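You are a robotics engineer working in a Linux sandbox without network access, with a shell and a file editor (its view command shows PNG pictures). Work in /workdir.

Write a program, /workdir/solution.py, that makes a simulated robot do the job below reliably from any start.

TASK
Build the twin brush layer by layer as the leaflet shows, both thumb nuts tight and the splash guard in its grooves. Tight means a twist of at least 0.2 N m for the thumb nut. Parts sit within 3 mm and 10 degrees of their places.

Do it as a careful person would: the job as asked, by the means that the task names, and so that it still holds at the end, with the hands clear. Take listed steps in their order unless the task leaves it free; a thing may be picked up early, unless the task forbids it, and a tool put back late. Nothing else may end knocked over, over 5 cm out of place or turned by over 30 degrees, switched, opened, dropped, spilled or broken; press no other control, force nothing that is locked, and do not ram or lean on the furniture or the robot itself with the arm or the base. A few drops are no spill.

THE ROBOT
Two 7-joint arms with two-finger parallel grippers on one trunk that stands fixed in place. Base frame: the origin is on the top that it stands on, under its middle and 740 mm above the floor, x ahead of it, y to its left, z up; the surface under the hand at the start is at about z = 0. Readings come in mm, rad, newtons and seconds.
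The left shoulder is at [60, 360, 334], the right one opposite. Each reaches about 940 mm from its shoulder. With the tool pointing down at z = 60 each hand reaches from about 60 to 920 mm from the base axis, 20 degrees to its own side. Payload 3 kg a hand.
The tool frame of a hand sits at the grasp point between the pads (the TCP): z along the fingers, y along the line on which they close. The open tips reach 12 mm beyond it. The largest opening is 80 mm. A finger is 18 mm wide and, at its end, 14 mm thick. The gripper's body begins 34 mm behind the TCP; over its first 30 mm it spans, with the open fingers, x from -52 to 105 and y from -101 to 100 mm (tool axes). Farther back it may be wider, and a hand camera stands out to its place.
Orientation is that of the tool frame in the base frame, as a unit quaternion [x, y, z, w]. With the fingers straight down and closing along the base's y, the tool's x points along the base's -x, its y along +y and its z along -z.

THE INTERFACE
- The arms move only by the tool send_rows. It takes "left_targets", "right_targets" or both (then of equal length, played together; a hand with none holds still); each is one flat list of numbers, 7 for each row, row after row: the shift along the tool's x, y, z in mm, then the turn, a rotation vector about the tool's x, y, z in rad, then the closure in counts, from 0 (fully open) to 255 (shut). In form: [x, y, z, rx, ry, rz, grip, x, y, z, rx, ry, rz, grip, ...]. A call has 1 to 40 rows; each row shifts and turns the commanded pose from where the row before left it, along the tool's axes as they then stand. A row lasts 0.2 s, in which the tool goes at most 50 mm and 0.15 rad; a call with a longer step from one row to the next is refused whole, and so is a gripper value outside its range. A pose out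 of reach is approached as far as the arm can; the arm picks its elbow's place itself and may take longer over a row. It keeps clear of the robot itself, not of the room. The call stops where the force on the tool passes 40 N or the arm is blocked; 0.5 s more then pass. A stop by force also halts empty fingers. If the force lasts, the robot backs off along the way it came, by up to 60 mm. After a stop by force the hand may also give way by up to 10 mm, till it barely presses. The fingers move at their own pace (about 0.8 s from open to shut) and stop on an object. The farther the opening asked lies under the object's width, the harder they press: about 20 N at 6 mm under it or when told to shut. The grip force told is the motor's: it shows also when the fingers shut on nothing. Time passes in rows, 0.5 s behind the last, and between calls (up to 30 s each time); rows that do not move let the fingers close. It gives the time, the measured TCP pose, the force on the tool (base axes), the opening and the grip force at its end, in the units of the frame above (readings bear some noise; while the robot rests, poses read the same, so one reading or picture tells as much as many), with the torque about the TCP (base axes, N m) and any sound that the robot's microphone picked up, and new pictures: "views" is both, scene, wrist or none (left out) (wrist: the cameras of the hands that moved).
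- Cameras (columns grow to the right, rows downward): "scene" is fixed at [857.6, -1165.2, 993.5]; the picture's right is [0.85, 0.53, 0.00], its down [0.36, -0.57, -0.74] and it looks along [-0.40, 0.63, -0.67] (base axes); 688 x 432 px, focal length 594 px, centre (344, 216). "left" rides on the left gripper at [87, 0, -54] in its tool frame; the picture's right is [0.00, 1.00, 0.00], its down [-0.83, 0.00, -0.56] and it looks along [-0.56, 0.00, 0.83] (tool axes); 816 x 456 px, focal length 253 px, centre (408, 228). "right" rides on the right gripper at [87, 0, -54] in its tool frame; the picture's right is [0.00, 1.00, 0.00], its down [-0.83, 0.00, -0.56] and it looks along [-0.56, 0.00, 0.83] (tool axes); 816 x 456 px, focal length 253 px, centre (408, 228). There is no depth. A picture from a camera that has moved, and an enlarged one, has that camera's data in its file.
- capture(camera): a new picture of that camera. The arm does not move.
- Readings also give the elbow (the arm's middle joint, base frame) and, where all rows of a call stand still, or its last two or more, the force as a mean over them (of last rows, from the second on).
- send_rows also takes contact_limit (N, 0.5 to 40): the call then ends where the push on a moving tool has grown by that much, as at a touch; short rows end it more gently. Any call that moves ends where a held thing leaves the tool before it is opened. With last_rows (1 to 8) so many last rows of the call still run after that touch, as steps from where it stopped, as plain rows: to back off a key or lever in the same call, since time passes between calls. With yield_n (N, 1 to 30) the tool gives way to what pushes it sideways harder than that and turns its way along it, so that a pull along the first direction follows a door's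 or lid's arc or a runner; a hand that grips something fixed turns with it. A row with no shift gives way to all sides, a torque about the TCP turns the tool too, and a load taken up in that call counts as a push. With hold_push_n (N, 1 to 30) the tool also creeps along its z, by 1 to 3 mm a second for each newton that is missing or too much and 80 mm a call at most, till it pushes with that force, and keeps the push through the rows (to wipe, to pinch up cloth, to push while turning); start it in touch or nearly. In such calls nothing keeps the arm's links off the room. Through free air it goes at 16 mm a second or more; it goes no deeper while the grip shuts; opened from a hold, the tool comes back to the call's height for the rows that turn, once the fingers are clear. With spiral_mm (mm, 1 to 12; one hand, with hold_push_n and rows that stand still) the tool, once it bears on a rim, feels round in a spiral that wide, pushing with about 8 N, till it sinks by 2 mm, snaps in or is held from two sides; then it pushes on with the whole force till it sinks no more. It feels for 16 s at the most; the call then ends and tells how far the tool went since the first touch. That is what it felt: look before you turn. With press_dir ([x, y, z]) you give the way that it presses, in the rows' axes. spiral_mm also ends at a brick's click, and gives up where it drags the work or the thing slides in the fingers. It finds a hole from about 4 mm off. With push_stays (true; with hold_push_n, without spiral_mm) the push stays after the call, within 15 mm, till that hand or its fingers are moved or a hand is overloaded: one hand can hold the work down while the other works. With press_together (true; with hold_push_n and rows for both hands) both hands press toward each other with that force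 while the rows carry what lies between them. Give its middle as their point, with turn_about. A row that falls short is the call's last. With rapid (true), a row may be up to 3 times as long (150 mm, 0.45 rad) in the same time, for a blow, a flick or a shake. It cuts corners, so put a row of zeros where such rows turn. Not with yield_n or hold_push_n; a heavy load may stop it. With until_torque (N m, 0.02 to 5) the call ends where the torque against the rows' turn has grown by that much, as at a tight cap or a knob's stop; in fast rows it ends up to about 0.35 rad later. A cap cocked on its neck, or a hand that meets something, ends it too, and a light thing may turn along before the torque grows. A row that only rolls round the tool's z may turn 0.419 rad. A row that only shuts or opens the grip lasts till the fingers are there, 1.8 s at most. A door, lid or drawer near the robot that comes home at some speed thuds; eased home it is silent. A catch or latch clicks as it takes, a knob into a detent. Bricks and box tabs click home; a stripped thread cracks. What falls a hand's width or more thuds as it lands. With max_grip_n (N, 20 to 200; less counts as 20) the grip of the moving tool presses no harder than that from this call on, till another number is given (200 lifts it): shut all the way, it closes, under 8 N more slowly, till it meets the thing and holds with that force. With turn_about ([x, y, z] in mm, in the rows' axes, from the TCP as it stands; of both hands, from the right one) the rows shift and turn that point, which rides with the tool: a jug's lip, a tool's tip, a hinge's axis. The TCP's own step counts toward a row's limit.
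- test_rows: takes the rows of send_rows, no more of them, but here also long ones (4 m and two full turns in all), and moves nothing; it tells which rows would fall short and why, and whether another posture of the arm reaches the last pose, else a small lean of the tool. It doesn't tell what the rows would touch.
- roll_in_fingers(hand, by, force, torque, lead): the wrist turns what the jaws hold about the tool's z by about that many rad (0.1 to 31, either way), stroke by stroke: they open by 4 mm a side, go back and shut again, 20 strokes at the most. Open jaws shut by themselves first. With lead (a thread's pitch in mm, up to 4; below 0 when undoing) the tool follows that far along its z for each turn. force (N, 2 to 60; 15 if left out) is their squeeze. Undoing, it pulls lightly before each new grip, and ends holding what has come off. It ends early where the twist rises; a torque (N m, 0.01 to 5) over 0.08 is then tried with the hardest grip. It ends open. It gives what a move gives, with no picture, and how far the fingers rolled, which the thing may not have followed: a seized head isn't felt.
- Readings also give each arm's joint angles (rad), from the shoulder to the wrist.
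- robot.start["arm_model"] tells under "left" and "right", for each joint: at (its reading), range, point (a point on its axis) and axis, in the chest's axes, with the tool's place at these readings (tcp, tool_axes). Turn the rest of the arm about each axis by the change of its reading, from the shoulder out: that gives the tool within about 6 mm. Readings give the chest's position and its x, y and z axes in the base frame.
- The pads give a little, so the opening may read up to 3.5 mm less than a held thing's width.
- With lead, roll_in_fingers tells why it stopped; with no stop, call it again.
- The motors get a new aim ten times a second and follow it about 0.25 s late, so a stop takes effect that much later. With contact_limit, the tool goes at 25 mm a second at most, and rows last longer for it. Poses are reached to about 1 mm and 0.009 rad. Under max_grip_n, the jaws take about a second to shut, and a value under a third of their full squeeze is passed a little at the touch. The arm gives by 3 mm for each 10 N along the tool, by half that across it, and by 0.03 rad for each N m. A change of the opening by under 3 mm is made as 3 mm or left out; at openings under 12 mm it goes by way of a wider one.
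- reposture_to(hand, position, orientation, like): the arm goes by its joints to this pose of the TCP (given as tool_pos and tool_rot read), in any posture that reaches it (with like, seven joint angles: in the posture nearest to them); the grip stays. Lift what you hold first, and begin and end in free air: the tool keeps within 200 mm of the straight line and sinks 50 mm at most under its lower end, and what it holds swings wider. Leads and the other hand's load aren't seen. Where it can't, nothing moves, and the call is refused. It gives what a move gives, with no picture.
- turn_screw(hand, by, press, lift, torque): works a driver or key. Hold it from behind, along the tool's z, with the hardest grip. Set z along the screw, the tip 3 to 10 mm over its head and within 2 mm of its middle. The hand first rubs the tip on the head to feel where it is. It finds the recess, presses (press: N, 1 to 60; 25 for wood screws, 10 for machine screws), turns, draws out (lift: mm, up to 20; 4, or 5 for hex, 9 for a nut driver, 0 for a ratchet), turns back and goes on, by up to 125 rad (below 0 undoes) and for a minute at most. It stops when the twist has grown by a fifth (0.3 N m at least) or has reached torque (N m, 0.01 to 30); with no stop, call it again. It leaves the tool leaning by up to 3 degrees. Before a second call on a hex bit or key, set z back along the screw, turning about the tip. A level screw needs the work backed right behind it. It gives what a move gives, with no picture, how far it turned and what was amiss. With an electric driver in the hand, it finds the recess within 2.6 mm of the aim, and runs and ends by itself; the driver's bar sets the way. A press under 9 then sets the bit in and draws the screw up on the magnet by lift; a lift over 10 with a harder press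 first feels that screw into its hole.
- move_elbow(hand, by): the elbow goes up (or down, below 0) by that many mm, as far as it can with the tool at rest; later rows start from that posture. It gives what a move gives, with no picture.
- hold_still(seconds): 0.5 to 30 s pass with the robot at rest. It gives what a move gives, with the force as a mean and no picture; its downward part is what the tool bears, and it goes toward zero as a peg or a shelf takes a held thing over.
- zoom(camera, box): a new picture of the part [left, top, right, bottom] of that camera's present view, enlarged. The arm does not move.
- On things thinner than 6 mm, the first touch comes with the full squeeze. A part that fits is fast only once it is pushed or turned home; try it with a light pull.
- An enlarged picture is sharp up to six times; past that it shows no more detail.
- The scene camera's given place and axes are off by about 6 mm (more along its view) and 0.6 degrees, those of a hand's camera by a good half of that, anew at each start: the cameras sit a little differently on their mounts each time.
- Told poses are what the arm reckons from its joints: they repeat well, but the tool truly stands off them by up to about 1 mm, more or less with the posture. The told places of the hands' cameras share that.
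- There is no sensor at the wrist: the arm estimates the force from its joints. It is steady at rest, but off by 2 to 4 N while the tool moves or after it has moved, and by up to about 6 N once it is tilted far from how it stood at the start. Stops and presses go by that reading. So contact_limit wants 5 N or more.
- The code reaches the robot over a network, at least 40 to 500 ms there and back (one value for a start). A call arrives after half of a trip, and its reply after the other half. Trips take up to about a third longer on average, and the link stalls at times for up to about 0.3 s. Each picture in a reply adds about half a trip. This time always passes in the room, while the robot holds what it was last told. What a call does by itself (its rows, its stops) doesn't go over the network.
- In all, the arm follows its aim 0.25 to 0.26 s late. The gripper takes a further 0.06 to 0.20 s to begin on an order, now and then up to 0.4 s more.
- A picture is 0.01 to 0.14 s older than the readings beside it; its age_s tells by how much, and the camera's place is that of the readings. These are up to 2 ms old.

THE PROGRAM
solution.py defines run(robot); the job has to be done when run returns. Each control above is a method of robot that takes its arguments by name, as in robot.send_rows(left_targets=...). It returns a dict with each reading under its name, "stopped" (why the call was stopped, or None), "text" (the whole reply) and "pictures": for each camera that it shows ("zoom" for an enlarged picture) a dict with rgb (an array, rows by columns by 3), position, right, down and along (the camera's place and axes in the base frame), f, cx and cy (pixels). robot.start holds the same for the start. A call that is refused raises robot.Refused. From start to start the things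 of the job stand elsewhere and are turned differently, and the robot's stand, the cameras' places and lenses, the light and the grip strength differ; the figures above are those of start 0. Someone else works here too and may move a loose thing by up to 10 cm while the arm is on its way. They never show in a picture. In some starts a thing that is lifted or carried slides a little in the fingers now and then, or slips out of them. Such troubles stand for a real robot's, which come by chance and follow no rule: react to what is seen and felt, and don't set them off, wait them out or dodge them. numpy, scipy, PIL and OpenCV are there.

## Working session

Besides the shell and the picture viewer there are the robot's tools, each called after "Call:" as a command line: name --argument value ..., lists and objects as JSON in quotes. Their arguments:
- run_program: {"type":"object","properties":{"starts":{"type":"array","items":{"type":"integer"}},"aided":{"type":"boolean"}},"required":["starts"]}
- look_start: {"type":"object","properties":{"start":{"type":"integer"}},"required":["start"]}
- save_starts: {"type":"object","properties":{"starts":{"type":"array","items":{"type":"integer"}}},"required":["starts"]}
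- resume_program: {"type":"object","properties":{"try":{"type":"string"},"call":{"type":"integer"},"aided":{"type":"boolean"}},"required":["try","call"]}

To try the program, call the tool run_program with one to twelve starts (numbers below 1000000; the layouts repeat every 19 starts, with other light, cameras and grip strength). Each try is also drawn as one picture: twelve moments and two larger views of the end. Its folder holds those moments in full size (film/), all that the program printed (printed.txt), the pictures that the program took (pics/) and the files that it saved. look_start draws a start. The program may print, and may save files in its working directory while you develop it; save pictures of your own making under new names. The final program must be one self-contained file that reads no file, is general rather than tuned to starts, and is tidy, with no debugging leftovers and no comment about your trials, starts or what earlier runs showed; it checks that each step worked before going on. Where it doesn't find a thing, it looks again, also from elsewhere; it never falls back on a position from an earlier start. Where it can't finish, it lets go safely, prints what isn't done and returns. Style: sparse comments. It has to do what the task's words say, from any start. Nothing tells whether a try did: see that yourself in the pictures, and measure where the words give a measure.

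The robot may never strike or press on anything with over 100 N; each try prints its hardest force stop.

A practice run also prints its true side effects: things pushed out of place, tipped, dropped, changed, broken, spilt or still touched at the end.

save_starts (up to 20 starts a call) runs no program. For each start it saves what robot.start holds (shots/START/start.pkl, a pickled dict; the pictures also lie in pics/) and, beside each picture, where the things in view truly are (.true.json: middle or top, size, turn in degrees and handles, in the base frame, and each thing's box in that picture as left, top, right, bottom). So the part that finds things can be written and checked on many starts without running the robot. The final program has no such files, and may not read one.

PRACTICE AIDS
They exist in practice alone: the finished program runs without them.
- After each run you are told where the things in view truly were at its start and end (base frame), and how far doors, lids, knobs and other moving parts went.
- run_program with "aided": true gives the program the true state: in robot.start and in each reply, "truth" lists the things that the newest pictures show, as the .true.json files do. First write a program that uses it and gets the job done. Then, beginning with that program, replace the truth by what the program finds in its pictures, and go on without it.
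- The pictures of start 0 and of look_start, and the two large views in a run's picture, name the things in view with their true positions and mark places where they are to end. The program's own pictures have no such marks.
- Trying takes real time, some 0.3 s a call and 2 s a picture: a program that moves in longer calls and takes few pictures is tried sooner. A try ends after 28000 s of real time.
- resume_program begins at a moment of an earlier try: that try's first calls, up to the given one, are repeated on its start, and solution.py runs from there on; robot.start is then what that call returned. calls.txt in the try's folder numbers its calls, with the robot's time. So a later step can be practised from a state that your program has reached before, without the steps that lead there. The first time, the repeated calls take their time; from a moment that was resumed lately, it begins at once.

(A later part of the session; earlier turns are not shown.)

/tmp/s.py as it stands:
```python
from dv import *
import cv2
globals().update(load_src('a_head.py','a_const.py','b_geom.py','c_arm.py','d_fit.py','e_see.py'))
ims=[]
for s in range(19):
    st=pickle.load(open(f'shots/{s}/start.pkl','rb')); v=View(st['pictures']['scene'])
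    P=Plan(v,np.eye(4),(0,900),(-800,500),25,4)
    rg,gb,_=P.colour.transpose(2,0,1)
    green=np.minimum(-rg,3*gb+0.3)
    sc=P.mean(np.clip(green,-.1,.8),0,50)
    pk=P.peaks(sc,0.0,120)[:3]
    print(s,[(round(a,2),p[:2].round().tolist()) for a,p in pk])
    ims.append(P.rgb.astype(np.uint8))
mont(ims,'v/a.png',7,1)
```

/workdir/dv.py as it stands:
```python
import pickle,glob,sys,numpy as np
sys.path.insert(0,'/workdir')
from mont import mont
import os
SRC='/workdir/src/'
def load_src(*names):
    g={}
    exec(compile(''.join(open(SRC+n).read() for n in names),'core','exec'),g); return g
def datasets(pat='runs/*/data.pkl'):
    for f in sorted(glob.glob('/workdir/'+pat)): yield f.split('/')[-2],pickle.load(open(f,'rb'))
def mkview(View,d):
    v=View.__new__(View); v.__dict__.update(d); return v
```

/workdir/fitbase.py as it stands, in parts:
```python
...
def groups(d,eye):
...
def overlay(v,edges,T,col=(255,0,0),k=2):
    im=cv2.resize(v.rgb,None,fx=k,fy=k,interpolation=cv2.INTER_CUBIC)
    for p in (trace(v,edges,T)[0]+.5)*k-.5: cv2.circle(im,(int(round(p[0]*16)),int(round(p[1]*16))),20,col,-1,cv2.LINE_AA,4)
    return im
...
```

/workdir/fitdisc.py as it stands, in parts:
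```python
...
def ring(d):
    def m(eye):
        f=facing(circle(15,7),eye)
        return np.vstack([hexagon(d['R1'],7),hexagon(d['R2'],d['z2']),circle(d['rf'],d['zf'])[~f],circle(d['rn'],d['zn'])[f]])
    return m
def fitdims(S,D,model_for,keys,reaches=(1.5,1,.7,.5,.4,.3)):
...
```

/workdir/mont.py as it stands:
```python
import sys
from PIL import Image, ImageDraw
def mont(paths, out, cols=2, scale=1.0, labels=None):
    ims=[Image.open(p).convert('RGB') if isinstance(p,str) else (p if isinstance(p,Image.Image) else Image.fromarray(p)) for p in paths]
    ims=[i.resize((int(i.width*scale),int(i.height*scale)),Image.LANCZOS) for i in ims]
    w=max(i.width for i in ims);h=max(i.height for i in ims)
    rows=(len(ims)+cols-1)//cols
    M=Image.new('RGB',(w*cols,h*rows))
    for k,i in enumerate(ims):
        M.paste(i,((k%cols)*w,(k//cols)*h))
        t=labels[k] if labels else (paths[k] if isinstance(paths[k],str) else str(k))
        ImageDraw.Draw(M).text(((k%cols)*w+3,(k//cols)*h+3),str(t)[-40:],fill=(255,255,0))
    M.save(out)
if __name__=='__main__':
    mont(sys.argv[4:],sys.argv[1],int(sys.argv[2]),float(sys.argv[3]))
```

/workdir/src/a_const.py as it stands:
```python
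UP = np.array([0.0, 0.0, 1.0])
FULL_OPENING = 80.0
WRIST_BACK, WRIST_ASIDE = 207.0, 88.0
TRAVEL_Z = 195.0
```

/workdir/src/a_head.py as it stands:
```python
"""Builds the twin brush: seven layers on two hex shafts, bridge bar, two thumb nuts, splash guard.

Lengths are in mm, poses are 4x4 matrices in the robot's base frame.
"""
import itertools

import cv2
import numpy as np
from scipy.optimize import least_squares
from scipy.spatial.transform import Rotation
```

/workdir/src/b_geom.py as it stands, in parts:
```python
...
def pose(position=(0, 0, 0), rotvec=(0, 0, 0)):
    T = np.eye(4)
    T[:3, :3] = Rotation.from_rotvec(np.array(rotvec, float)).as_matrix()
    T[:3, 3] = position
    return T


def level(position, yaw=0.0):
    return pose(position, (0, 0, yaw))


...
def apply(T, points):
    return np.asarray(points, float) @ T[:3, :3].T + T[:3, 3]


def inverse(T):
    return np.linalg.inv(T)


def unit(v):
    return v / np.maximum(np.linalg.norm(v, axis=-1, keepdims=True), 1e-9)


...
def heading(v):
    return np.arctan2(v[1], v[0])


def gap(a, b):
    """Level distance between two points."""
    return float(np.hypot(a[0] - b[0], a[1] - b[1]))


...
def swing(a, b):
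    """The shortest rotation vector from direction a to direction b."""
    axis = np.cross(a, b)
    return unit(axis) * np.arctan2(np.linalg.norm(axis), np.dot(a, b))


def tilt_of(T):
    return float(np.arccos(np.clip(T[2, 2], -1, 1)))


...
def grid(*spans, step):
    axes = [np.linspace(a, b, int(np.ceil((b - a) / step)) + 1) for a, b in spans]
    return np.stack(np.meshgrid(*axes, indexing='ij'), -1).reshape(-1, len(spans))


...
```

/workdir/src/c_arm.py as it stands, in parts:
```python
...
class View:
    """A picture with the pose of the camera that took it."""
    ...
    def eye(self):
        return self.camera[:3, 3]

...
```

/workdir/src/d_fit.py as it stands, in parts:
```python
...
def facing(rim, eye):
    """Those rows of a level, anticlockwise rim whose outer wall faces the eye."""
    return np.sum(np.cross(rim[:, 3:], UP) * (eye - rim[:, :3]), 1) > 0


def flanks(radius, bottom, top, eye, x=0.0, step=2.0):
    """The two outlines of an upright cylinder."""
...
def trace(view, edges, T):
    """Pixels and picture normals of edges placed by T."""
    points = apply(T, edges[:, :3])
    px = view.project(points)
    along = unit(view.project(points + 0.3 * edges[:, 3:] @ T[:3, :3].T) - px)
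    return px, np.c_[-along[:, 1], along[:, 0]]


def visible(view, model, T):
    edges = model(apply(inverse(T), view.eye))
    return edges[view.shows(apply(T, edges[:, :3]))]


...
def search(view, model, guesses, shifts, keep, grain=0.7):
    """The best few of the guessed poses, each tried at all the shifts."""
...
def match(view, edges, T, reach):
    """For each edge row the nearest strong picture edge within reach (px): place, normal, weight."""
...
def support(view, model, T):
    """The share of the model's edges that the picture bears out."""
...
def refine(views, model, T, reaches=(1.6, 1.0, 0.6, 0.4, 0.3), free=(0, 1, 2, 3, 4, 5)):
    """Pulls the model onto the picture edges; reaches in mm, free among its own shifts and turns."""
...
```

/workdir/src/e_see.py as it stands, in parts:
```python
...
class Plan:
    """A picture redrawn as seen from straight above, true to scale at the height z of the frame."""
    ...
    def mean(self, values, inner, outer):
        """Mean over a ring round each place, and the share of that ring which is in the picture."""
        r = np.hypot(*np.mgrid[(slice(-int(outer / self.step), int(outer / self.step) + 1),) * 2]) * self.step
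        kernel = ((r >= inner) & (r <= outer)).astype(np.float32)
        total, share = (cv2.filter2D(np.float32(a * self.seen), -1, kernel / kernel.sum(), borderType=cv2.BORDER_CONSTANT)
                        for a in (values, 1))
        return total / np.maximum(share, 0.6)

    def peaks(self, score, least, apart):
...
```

View /workdir/v/a.png

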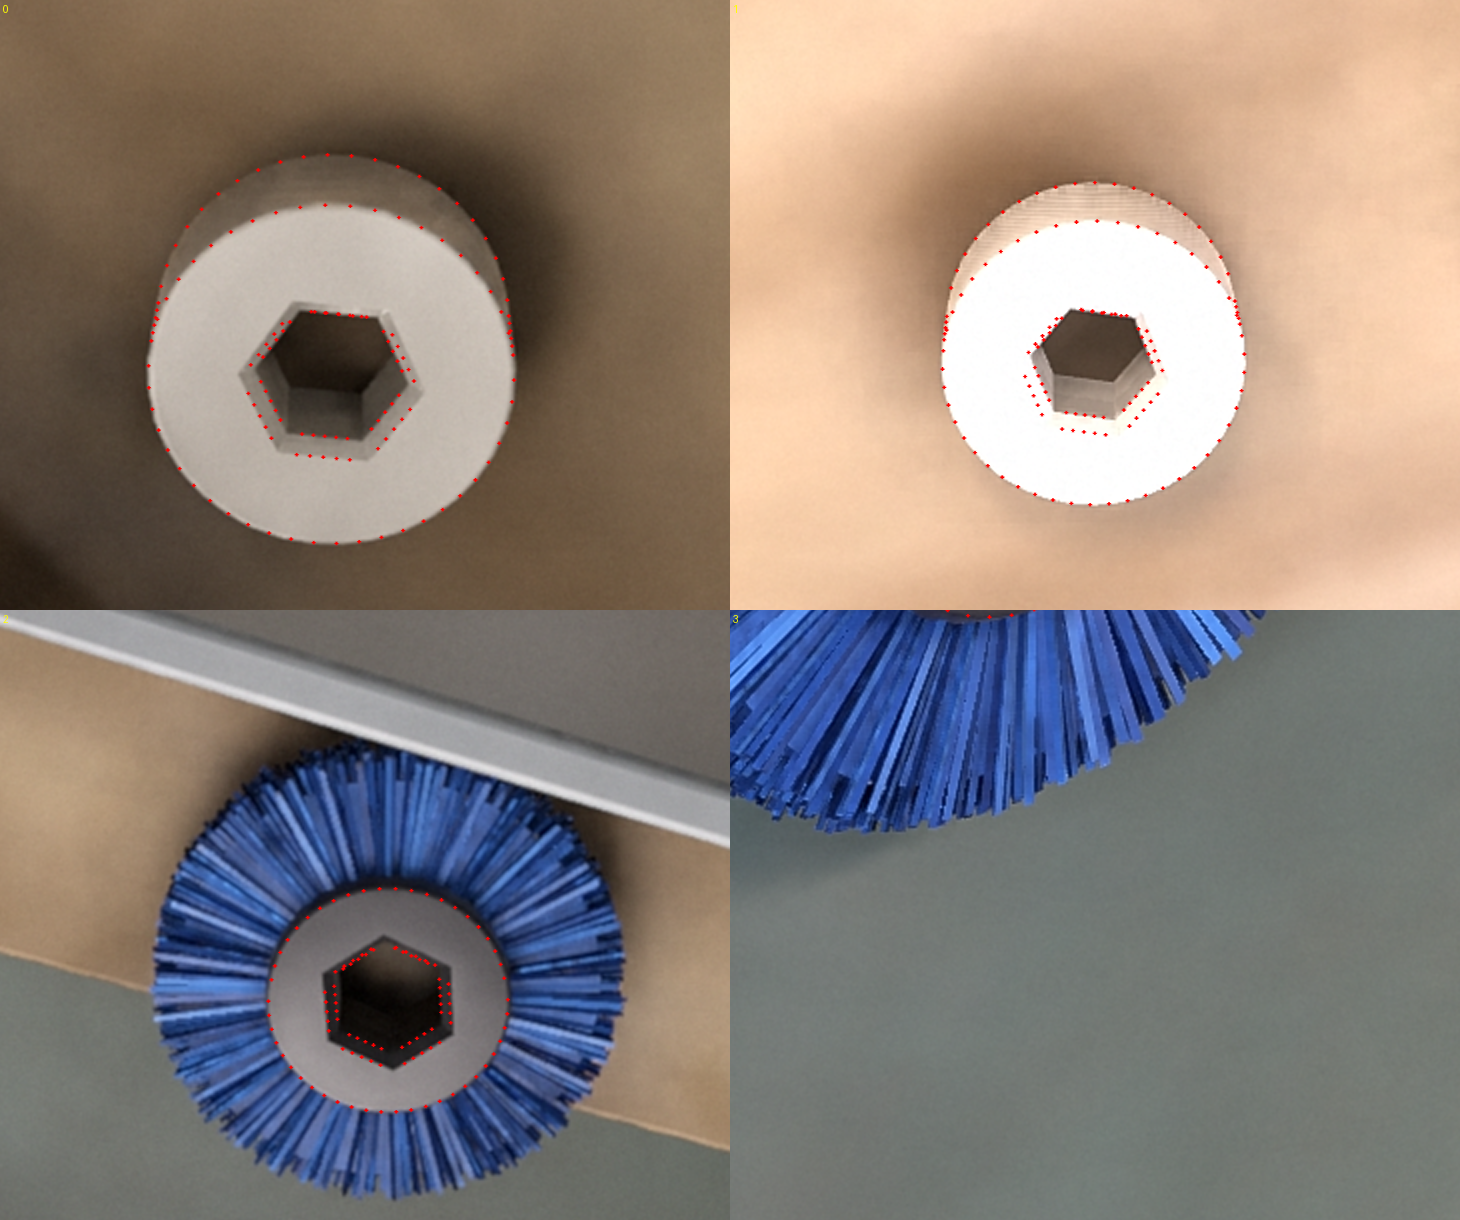

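```bash
cd /workdir; mv /tmp/s.py s.py; python3 s.py
```

```text
0 [(0.52, [452.0, -244.0]), (0.12, [380.0, -148.0]), (0.12, [296.0, 216.0])]
1 [(0.09, [256.0, 284.0]), (0.09, [432.0, -308.0]), (0.08, [348.0, 204.0])]
2 [(0.26, [416.0, -224.0]), (0.09, [8.0, 124.0]), (0.07, [176.0, 292.0])]
3 [(0.1, [316.0, 360.0]), (0.1, [424.0, 256.0]), (0.1, [472.0, -744.0])]
4 [(0.45, [464.0, -272.0]), (0.15, [96.0, 52.0]), (0.15, [112.0, -228.0])]
5 [(0.28, [452.0, -264.0]), (0.12, [888.0, -204.0]), (0.11, [384.0, 288.0])]
6 [(0.36, [428.0, -260.0]), (0.12, [196.0, -360.0]), (0.12, [340.0, 148.0])]
7 [(0.21, [480.0, -276.0]), (0.08, [272.0, -576.0]), (0.08, [424.0, -764.0])]
8 [(0.51, [416.0, -224.0]), (0.05, [404.0, 112.0]), (0.04, [512.0, -296.0])]
9 [(0.38, [416.0, -228.0]), (0.16, [420.0, 116.0]), (0.15, [8.0, 132.0])]
10 [(0.35, [404.0, -224.0]), (0.07, [224.0, 296.0]), (0.07, [152.0, 432.0])]
11 [(0.2, [456.0, -280.0]), (0.11, [8.0, 112.0]), (0.11, [396.0, 108.0])]
12 [(0.34, [412.0, -224.0]), (0.11, [8.0, 116.0]), (0.1, [168.0, 288.0])]
13 [(0.38, [460.0, -260.0]), (0.09, [192.0, -316.0]), (0.08, [384.0, -596.0])]
14 [(0.46, [420.0, -224.0]), (0.13, [20.0, 108.0]), (0.12, [20.0, -176.0])]
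15 [(0.48, [400.0, -232.0]), (0.13, [804.0, -648.0]), (0.13, [8.0, 104.0])]
16 [(0.2, [460.0, -288.0]), (0.13, [288.0, 208.0]), (0.13, [888.0, -656.0])]
17 [(0.18, [404.0, -248.0]), (0.11, [188.0, 392.0]), (0.11, [256.0, 280.0])]
18 [(0.37, [432.0, -228.0]), (0.14, [8.0, 116.0]), (0.11, [188.0, 280.0])]
```

View /workdir/v/a.png

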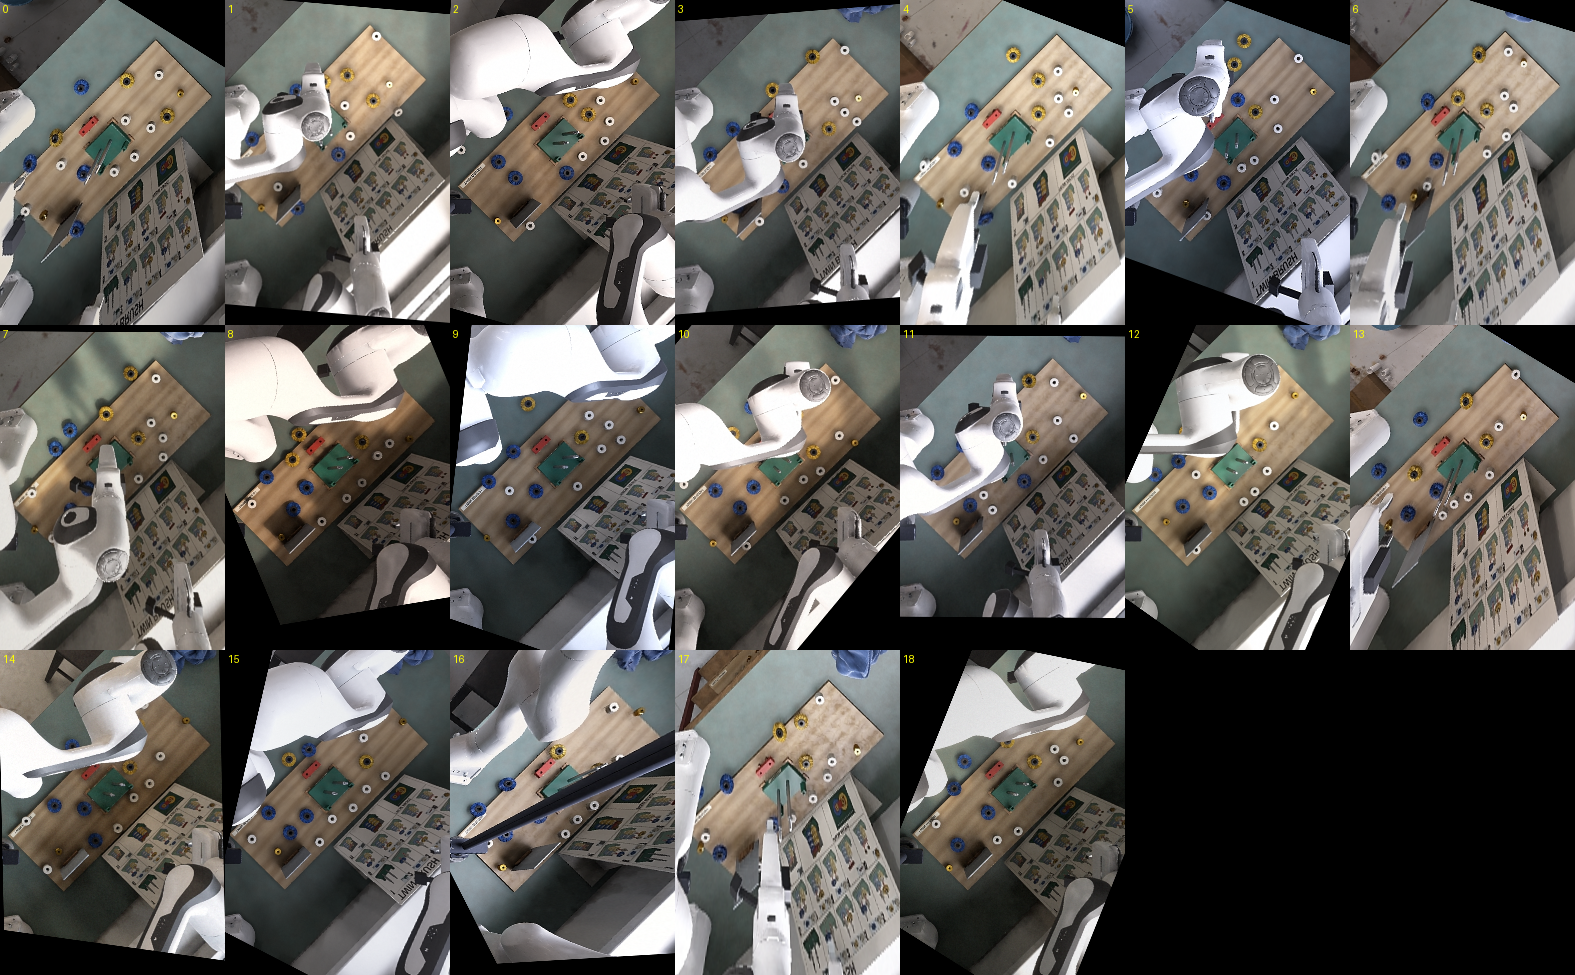

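```bash
cd /workdir; cat > s.py <<'E'
from dv import *
import cv2
globals().update(load_src('a_head.py','a_const.py','b_geom.py','c_arm.py','d_fit.py','e_see.py'))
X=pickle.load(open('ba.pkl','rb'))
def scores(P):
    rg,gb,lum=P.colour.transpose(2,0,1)
    ramp=lambda x,a,b:np.clip((x-a)/(b-a),0,1)
    blue=ramp(-rg-gb,0.35,0.8); yellow=ramp(gb,0.5,0.9)*ramp(-rg,-.75,-.55); red=ramp(rg-np.maximum(gb,0),.2,.5)
    b=lum-gb
    return dict(blue=P.mean(blue,16,26)-P.mean(blue,36,44)-.5*P.mean(blue,0,11),
      yellow=P.mean(yellow,16,26)-P.mean(yellow,36,44)-P.mean(yellow,0,11),
      nut=P.mean(yellow,5,11)-2*P.mean(yellow,22,32),
      bar=P.mean(red,0,40)*2.3,
      spacer=P.mean(b,10,16)-.6*P.mean(b,21,29)-.4*P.mean(b,0,6))
for n,d in datasets():
    x=X[n]; B=level(x[6:9]*(1,1,0),x[9]); print(n)
    for k in 'ABC':
        v=mkview(View,d['survey'+k]); v.camera=v.told@pose(x[:3],x[3:6])
        P=Plan(v,B,(-500,520),(-330,215),21,2)
        ray=unit(P.points-v.eye); ok=(ray[...,2]<-0.68)&((abs(P.local[...,0])>85)|(abs(P.local[...,1]-8)>65))
        for kind,sc in scores(P).items():
            T=[t for t in d['truth'] if t['name'].startswith(kind if kind!='bar' else 'bridge')]
            o=[]
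            for s,p in P.peaks(sc*ok,0.12,35):
                hit=any(gap(t['centre'],p)<15 for t in T)
                o.append(('%.2f'%s)[1:]+('' if hit else '@%d,%d'%tuple(apply(inverse(B),p)[:2])))
            if o: print('  ',k,kind,' '.join(o[:8]))
E
python3 s.py
```

```text
009_start1
   A blue .98 .25@108,214 .23@20,-134 .19@18,-209 .13@56,-153
   A yellow .91 .85 .84 .21@291,88 .19@132,214 .19@310,50 .15@200,-35 .15@124,-83
   A nut .87@304,70 .49@146,208 .39@194,-59 .33@210,51 .32@122,-103 .27@218,-91 .27@128,-144 .27@186,78
   A bar .67@14,-115 .67@14,-79 .41@46,-99 .25@-18,-100 .18@94,210 .18@130,210 .17@44,-135 .16@46,-63
   A spacer .37@3,201 .36@6,-317 .12 .06@6,-197 .95@4,-149 .91@4,-69 .88 .84@4,79
   B blue .95 .88 .80 .20@-18,91 .18@-274,152 .17@-4,125 .15@-204,-177 .13@-224,-134
   B yellow .20@-404,68 .20@-414,26 .14@-18,188
   B nut .90@-408,46 .60@-26,210
   B bar .64@-15,-120 .64@-16,-84 .39@-48,-103 .26 .17@-48,-67 .13@-46,-140
   B spacer .31@-4,-317 .09 .04 .91 .88@-6,-72 .87@-6,202 .86@-6,-147 .84@-6,78
   C blue .97 .91 .14@-226,-132 .14@-206,-166 .13@-316,115 .13@-282,-156 .13@-276,166
   C yellow .19@-420,67 .18@-402,27
   C nut .92@-414,45
   C spacer .13@-136,201 .09 .00 .97@-134,-230 .94@-136,-60 .91@-490,205 .84 .82@-134,-108
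009_start13
   A blue .63 .24@44,-226 .12@100,214
   A yellow .87 .71 .18@322,70 .18@336,28 .15@184,-121 .13@162,-15 .13@134,58
   A nut .92@334,50 .51@132,210 .36@184,-143 .28@142,0 .24@134,42 .22@220,-138
   A bar .59@20,-120 .59@14,-84 .37@48,-98 .21 .18@42,-62 .15@98,210 .13@134,210 .13@54,-134
   A spacer .49@10,199 .44@8,-318 .23 .05 .98@10,-280 .92@10,-228 .87@10,-172 .87@10,-78
   B blue .00 .99 .98 .47 .24@-39,-226 .13@-259,-10 .13@-280,37 .13@-231,-210
   B yellow .86 .20@-381,0 .19@-376,-44 .14@-161,-54 .13@-159,-134
   B nut .90@-388,-22 .42@-42,214 .34@-145,-76 .25@-155,-114 .14@-181,-82
   B bar .60@-19,-118 .60@-20,-82 .37@-51,-102 .26 .15@-51,-66 .13@-49,-138
   B spacer .40@-11,-318 .32 .31 .29@-7,200 .25 .97@-9,-228 .97@-11,-276 .93
   C blue .99 .96 .86 .18@-181,37 .15@-179,1 .14@-277,38 .13@-233,-186 .13@-154,59
   C yellow .85 .23@-154,-52 .19@-369,-40 .18@-159,-134 .17@-390,-2 .14@-187,-62
   C nut .92@-385,-24 .55@-167,-74 .27@-149,-120
   C spacer .45@-140,200 .35 .97@-490,205 .94@-142,51 .93@-143,-196 .89@-141,-48 .81@-141,-160 .81
009_start16
   A blue .23@136,214
   A yellow .72 .65 .48 .19@410,23 .18@412,-15 .16@162,-129 .15@155,214 .14@84,-67
   A nut .70@410,5 .50@170,210 .34@84,-87 .31@174,-145 .27@72,-129 .26@134,40 .21@144,74 .14@170,-186
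   A bar .46@24,-121 .46 .32@42,-79 .25@58,-111 .16@117,210 .16@154,210
   A spacer .48@11,-317 .38 .33@13,202 .99@14,-217 .94@14,-71 .89@14,-170 .88@13,-131 .87
   B blue .99 .99 .96 .93 .13@-102,-163 .13@-266,-133 .13@-144,-19 .13@-250,-179
   B yellow .19@-386,78 .18@-400,38
   B nut .82@-390,58
   B bar .46@-26,-124 .46 .33@-44,-81 .24@-60,-113
   B spacer .45 .44@-16,-317 .40 .01@-16,200 .92@-16,-69 .88@-16,-170 .85@-16,-133 .85@-16,-281
   C blue .00 .91 .72 .52 .23@-182,-149 .20@-184,22 .14@-250,-163 .14@-326,-153
   C yellow .18@-386,76 .16@-392,36 .13@-418,60
   C nut .78@-396,58
   C spacer .29@-146,202 .11 .04@-148,-161 .95@-490,206 .86@-146,-103 .86@-146,-61 .85@-148,-221 .80@-146,-11
009_start4
   A blue .15@115,191
   A yellow .71 .71 .61 .13@222,-169 .13@208,-48 .13@299,79
   A nut .66@314,62 .42@149,214 .36@224,-189 .35@224,-59 .28@146,2 .24@240,-93 .20@146,40 .19@230,-227
   A bar .58@16,-117 .58@14,-81 .36@45,-98 .21@-15,-101 .16@44,-62 .16@48,-133
   A spacer .54@8,202 .46@8,-317 .96@8,-67 .91@8,122 .91@8,-131 .89@8,80 .88@8,-167 .86@8,-204
   B blue .00 .00 .98 .82 .21@-10,-164 .13@-144,-19 .13@-344,148 .13@-18,-199
   B yellow .16@-386,-28 .15@-384,16
   B nut .74@-398,-6
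   B bar .58@-17,-119 .58@-17,-83 .35@-50,-104 .25 .16@-49,-68
   B spacer .41@-5,-318 .21@-8,200 .10 .09 .96@-8,-136 .92@-8,-71 .87@-7,130 .85@-6,-208
   C blue .00 .97 .96 .18@-178,42 .16@-316,210 .15@-178,-2 .14@-146,60 .13@-302,138
   C yellow .16@-378,-21 .16@-406,13
   C nut .91@-398,-9
   C spacer .33@-138,202 .09 .04@-490,206 .94@-138,44 .88@-137,-9 .88@-138,-66 .88@-138,-107 .87@-137,-230
009_start5
   A blue .98 .13@86,-79 .12@112,-54 .12@89,191
   A yellow .83 .74 .74 .19@346,118 .16@368,79 .16@282,-195 .16@208,-153 .16@138,-47
   A nut .82@354,97 .46@290,-213 .45@206,-175 .35@124,213 .33@136,-28 .27@208,-211 .26@296,-255 .24@134,9
   A bar .70@14,-115 .69@14,-79 .42@46,-99 .26@-18,-99 .17@44,-135 .17@46,-63
   A spacer .49@1,201 .43@6,-317 .09 .99 .97 .96@6,-223 .92@4,-70 .87@4,-129
   B blue .99 .99 .95 .14@-123,-169 .13@-168,63 .13@-112,-91 .13@-180,-7 .13@-210,19
   B yellow .18@-316,25 .18@-304,69
   B nut .91@-314,49 .20@-42,213
   B bar .73@-14,-116 .72@-14,-79 .45@-46,-99 .27@18,-99 .20@-43,-135 .17@-45,-64
   B spacer .52@-4,200 .42@-3,-317 .22 .17 .90@-4,-69 .90 .86@-3,-169 .85@-3,-129
   C blue .00 .99 .52 .26@-161,-125 .22@-146,139 .21@-146,59 .14@-208,21 .13@-190,99
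   C yellow .18@-328,65 .17@-294,33
   C nut .97@-314,47
   C spacer .53@-134,199 .28 .03@-131,-129 .94@-134,-13 .93@-490,205 .89@-134,75 .87@-134,117 .84@-132,-63
009_start9
   A blue .17@125,186
   A yellow .73 .68@81,-246 .59 .20@370,97 .19@381,60 .14@147,-44 .14@77,-206 .13@126,32
   A nut .77@379,80 .35@84,-225 .34@221,-246 .33@129,9 .32@141,-23 .29@160,211 .18@65,-268 .16@211,-290
   A bar .57@22,-119 .57@16,-84 .36@50,-98 .21 .17@43,-61
   A spacer .46@10,200 .40@12,-318 .08 .95 .93 .90 .83@12,-170 .82@11,-274
   B blue .00 .99 .99 .93 .18@-26,194 .13@-276,74 .13@-77,-124 .13@-212,-140
   B yellow .19@-414,34 .19@-416,-8
   B nut .74@-416,12
   B bar .57@-22,-119 .57@-12,-85 .36@-48,-96 .21@-38,-62 .15@14,-109 .13@-58,-130
   B spacer .39 .36@-12,-318 .35@-22,202 .94 .93 .83@-12,-170 .81@-12,-74 .80@-12,-282
   C blue .00 .99 .82 .18@-180,38 .15@-178,2 .13@-258,58 .13@-213,-130 .13@-288,-126
   C yellow .17@-418,32 .16@-408,-6
   C nut .62@-418,13
   C spacer .43@-142,202 .30 .91@-490,206 .86 .83@-142,49 .82@-142,-105 .82@-142,-64 .81@-142,-222
```

```bash
cd /workdir; cat > s.py <<'E'
from fitdisc import *
import fitbase
D,S=pickle.load(open('basefit.pkl','rb')); S=dict(S); X=pickle.load(open('ba.pkl','rb'))
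for k in('sh','tipz','top','pz'): D[k]+=0.9
def mf(d):
    def m(eye):
        G=fitbase.groups(d,eye); G['plate']=G['plate'][~facing(G['plate'],eye)]
        return np.vstack(list(G.values()))
    return m
L=[];SS=[];SR=[]
for n,d in datasets():
    x=X[n]; C=pose(x[:3],x[3:6])
    for i in range(6):
        v=mkview(View,d['base%d'%i]); v.camera=v.told@C
        L.append([v,level(x[6:9]-(0,0,.9),x[9])])
    for i in range(7):
        p=d.get('part%d'%i)
        if p and p['truth']['tilt']==0 and p['truth']['name'][0] in 'sby':
            t=p['truth']; v=mkview(View,p); v.camera=v.told@C; T=level(t['centre'],np.radians(t['yaw']+30))
            (SS if t['name'][0]=='s' else SR).append([v,T,n,t])
fitdims(L,D,mf,[k for k in D if k not in('sx','tipz')],(.8,.5,.4))
k=1.03
Ds={a:b*k for a,b in {'R1': 8.39, 'R2': 7.21, 'rf': 16.94, 'rn': 17.0, 'rb': 17.04}.items()}; Ds.update(z2=4.9,zf=6.4,zn=5.8,zb=-6.7)
Dr={a:b*1.04 for a,b in {'R1': 8.39, 'R2': 7.19, 'rf': 14.12, 'rn': 13.99}.items()}; Dr.update(z2=4.9,zf=6.6,zn=5.8)
import fitdisc
def spacer2(d): return lambda eye:np.vstack([spacer(d)(eye)[:-len(flanks(17,-5,5,eye)) or None]])
for S,D,mf in((SS,Ds,spacer2),(SR,Dr,ring)):
    for s in S: s[1]=refine([s[0]],mf(D),search(s[0],mf(D),[s[1]],grid((-4,4),(-4,4),(0,0),step=.5),1)[0])
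    S[:]=[s for s in S if support(s[0],mf(D),s[1])>.6]
    # joint fit: level, z as told, only x y yaw free
    for it in range(4):
        obs=[]
        for s in S:
            v=s[0]; T=refine([v],mf(D),s[1],(.4,.3)); eye=apply(inverse(T),v.eye); e=mf(D)(eye)
            t,nr,w=match(v,e,T,3); s[1]=T
            T0=refine([v],mf(D),level((*T[:2,3],s[3]['centre'][2]),heading(T[:3,0])),(1,.6),free=(0,1,5))
            f=lambda d,T:np.sum((trace(v,mf(d)(eye),T)[0]-t)*nr,1)
            r=f(D,T); w=np.sqrt(w/(1+(r/.7)**2)); keys=list(D)
            Jd=np.array([(f({**D,k:D[k]+1e-3},T)-r)/1e-3 for k in keys]).T*w[:,None]
            Jp=np.array([(f(D,T@pose(x[:3],x[3:]))-r)/1e-5 for x in np.eye(6)*1e-5]).T*w[:,None]
            # priors on z and tilt
            tl=Rotation.from_matrix(T[:3,:3]).inv().apply(swing(UP,T[:3,2]))
            Pr=np.zeros((3,6)); Pr[0,2]=1/.3; Pr[1,3]=Pr[2,4]=1/.002
            Jp=np.vstack([Jp,Pr]); Jd=np.vstack([Jd,np.zeros((3,len(keys)))]); r=np.r_[r*w,(T[2,3]-s[3]['centre'][2])/.3,tl[:2]/.002]
            Pj=lambda A:A-Jp@np.linalg.lstsq(Jp,A,rcond=None)[0]
            obs.append((Pj(Jd),Pj(r)))
        J=np.vstack([o[0] for o in obs]);r=np.concatenate([o[1] for o in obs])
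        for k,x in zip(keys,-np.linalg.solve(J.T@J+np.eye(len(keys))*3,J.T@r)): D[k]+=x
    print({k:round(float(x),2) for k,x in D.items()})
    E=np.array([np.r_[T[:3,3]-t['centre'],np.degrees(tilt_of(T))] for v,T,n,t in S for T in [refine([v],mf(D),T)]]); print(len(E),E.mean(0).round(2),E.std(0).round(2))
E
python3 s.py
```

```text
0.8 0.321 {'sx': 26.0, 'hexR': 7.02, 'sh': 117.75, 'tr': 4.06, 'tipr': 3.06, 'tipz': 145.9, 'a': 73.15, 'f': 45.13, 'b': 60.3, 'top': 23.97, 'p0': 57.0, 'p1': 72.0, 'q0': 43.03, 'q1': 57.22, 'pz': 50.39, 'g1': 66.25, 'gv0': 46.48, 'gv1': 54.38}
0.5 0.225 {'sx': 26.0, 'hexR': 7.03, 'sh': 117.75, 'tr': 4.06, 'tipr': 3.06, 'tipz': 145.9, 'a': 73.06, 'f': 45.06, 'b': 60.24, 'top': 24.1, 'p0': 57.0, 'p1': 71.99, 'q0': 43.0, 'q1': 57.2, 'pz': 50.43, 'g1': 66.24, 'gv0': 46.39, 'gv1': 54.35}
0.4 0.189 {'sx': 26.0, 'hexR': 7.04, 'sh': 117.75, 'tr': 4.07, 'tipr': 3.06, 'tipz': 145.9, 'a': 73.01, 'f': 45.01, 'b': 60.18, 'top': 24.2, 'p0': 57.0, 'p1': 71.99, 'q0': 42.97, 'q1': 57.19, 'pz': 50.46, 'g1': 66.24, 'gv0': 46.34, 'gv1': 54.33}
{'R1': 8.51, 'R2': 7.39, 'rf': 17.53, 'rn': 17.55, 'rb': 17.65, 'z2': 4.38, 'zf': 5.6, 'zn': 5.94, 'zb': -7.48}
14 [ 0.   -0.13  0.02  0.42] [0.87 1.08 0.51 0.22]
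{'R1': 8.92, 'R2': 7.38, 'rf': 14.88, 'rn': 14.59, 'z2': 5.46, 'zf': 6.69, 'zn': 6.77}
11 [-0.09  0.28 -0.4   0.94] [1.12 1.2  1.16 0.66]
```

```bash
cd /workdir; cat > s.py <<'E'
from fitdisc import *
X=pickle.load(open('ba.pkl','rb')); x=X['009_start4']; C=pose(x[:3],x[3:6])
d=pickle.load(open('runs/010_start4/phys.pkl','rb')); st=pickle.load(open('shots/4/start.pkl','rb'))
tool=pose(st['right_tool_pos']); tool[:3,:3]=Rotation.from_quat(st['right_tool_rot']).as_matrix()
mount=inverse(tool)@View(st['pictures']['right']).told
Ds=dict(R1=8.9,R2=7.4,z2=5.5,rf=17.4,zf=6.7,rn=17.4,zn=6.8,rb=17.5,zb=-6.6)
Dr=dict(R1=8.9,R2=7.4,z2=5.5,rf=14.85,zf=6.7,rn=14.6,zn=6.8)
ims=[]
for k in range(4):
    m=(ring(Dr),spacer(Ds),spacer(Ds),ring(Dr))[k]
    for nm in('pre','low','held','over'):
        v=mkview(View,d[nm+str(k)]); v.camera=v.told@C; t=v.told@inverse(mount)
        T0=t@pose((0,0,7 if nm!='pre' else t[2,3]-16),(np.pi,0,0))
        Ts=[refine([v],m,T) for T in search(v,m,[T0@level((0,0,0),a) for a in np.radians(np.arange(0,60,5))],grid((-4,4),(-4,4),(0,0),step=.6),2)]
        T=max(Ts,key=lambda T:support(v,m,T)); H=inverse(T0)@T
        print(k,nm,H[:3,3].round(2),np.degrees(swing(UP,H[:3,2]))[:2].round(1),np.degrees(heading(H[:3,0])).round(1),round(support(v,m,T),2),t[2,3].round(1))
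        if nm=='held': ims.append(overlay(v,visible(v,m,T),T)[250:912,400:1200])
mont(ims,'v/a.png',2,1)
E
python3 s.py
```

```text
0 pre [-2.05  0.44 -0.21] [-0.4 -0.2] 10.6 0.83 89.8
0 low [-2.81  0.39  0.01] [-0.2  0.3] 11.5 0.88 22.8
0 held [-2.22  0.05  0.52] [-0.4 -0.3] 10.6 0.74 194.6
0 over [-1.32 -0.03  0.95] [ 0.1 -0. ] 10.5 0.87 164.7
1 pre [-2.47 -0.68  0.12] [0.2 0.2] 13.1 0.83 89.2
1 low [-2.72 -0.1   0.37] [-0.5  0.4] 13.8 0.75 22.8
1 held [-2.3  -0.    0.69] [ 0.2 -0.5] 12.4 0.65 194.8
1 over [-2.17 -0.05  0.66] [0.1 0.7] 13.3 0.81 165.0
2 pre [-2.13  0.04  0.2 ] [-0.2  0.1] 11.4 0.87 90.0
2 low [-2.85 -0.73 -0.21] [-0.5  0.5] 11.5 0.78 23.1
2 held [-1.91 -0.    0.25] [ 0.2 -0.7] 11.1 0.63 195.3
2 over [-2.07 -0.05  0.05] [0.1 0.5] 12.3 0.78 165.2
3 pre [-1.33 -0.95 -7.95] [ 0.3 -0.3] 2.4 0.79 90.1
3 low [-1.21  0.07  0.76] [0.2 0.1] 2.5 0.87 13.9
3 held [-1.09  0.04  0.92] [0.1 0.1] 2.8 0.75 195.2
3 over [-1.88  0.    0.51] [0.6 0.2] 2.5 0.89 164.9
```

```bash
cd /workdir; cat > s.py <<'E'
from dv import *
D=dict(datasets())
mont([D[n][k]['rgb'] for n in ('009_start1','009_start5','009_start9') for k in ('guard0','guard1')]+[D[n]['bar0']['rgb'] for n in ('009_start1','009_start5')],'v/a.png',2,.8)
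E
python3 s.py
```

```text
(no output)
```

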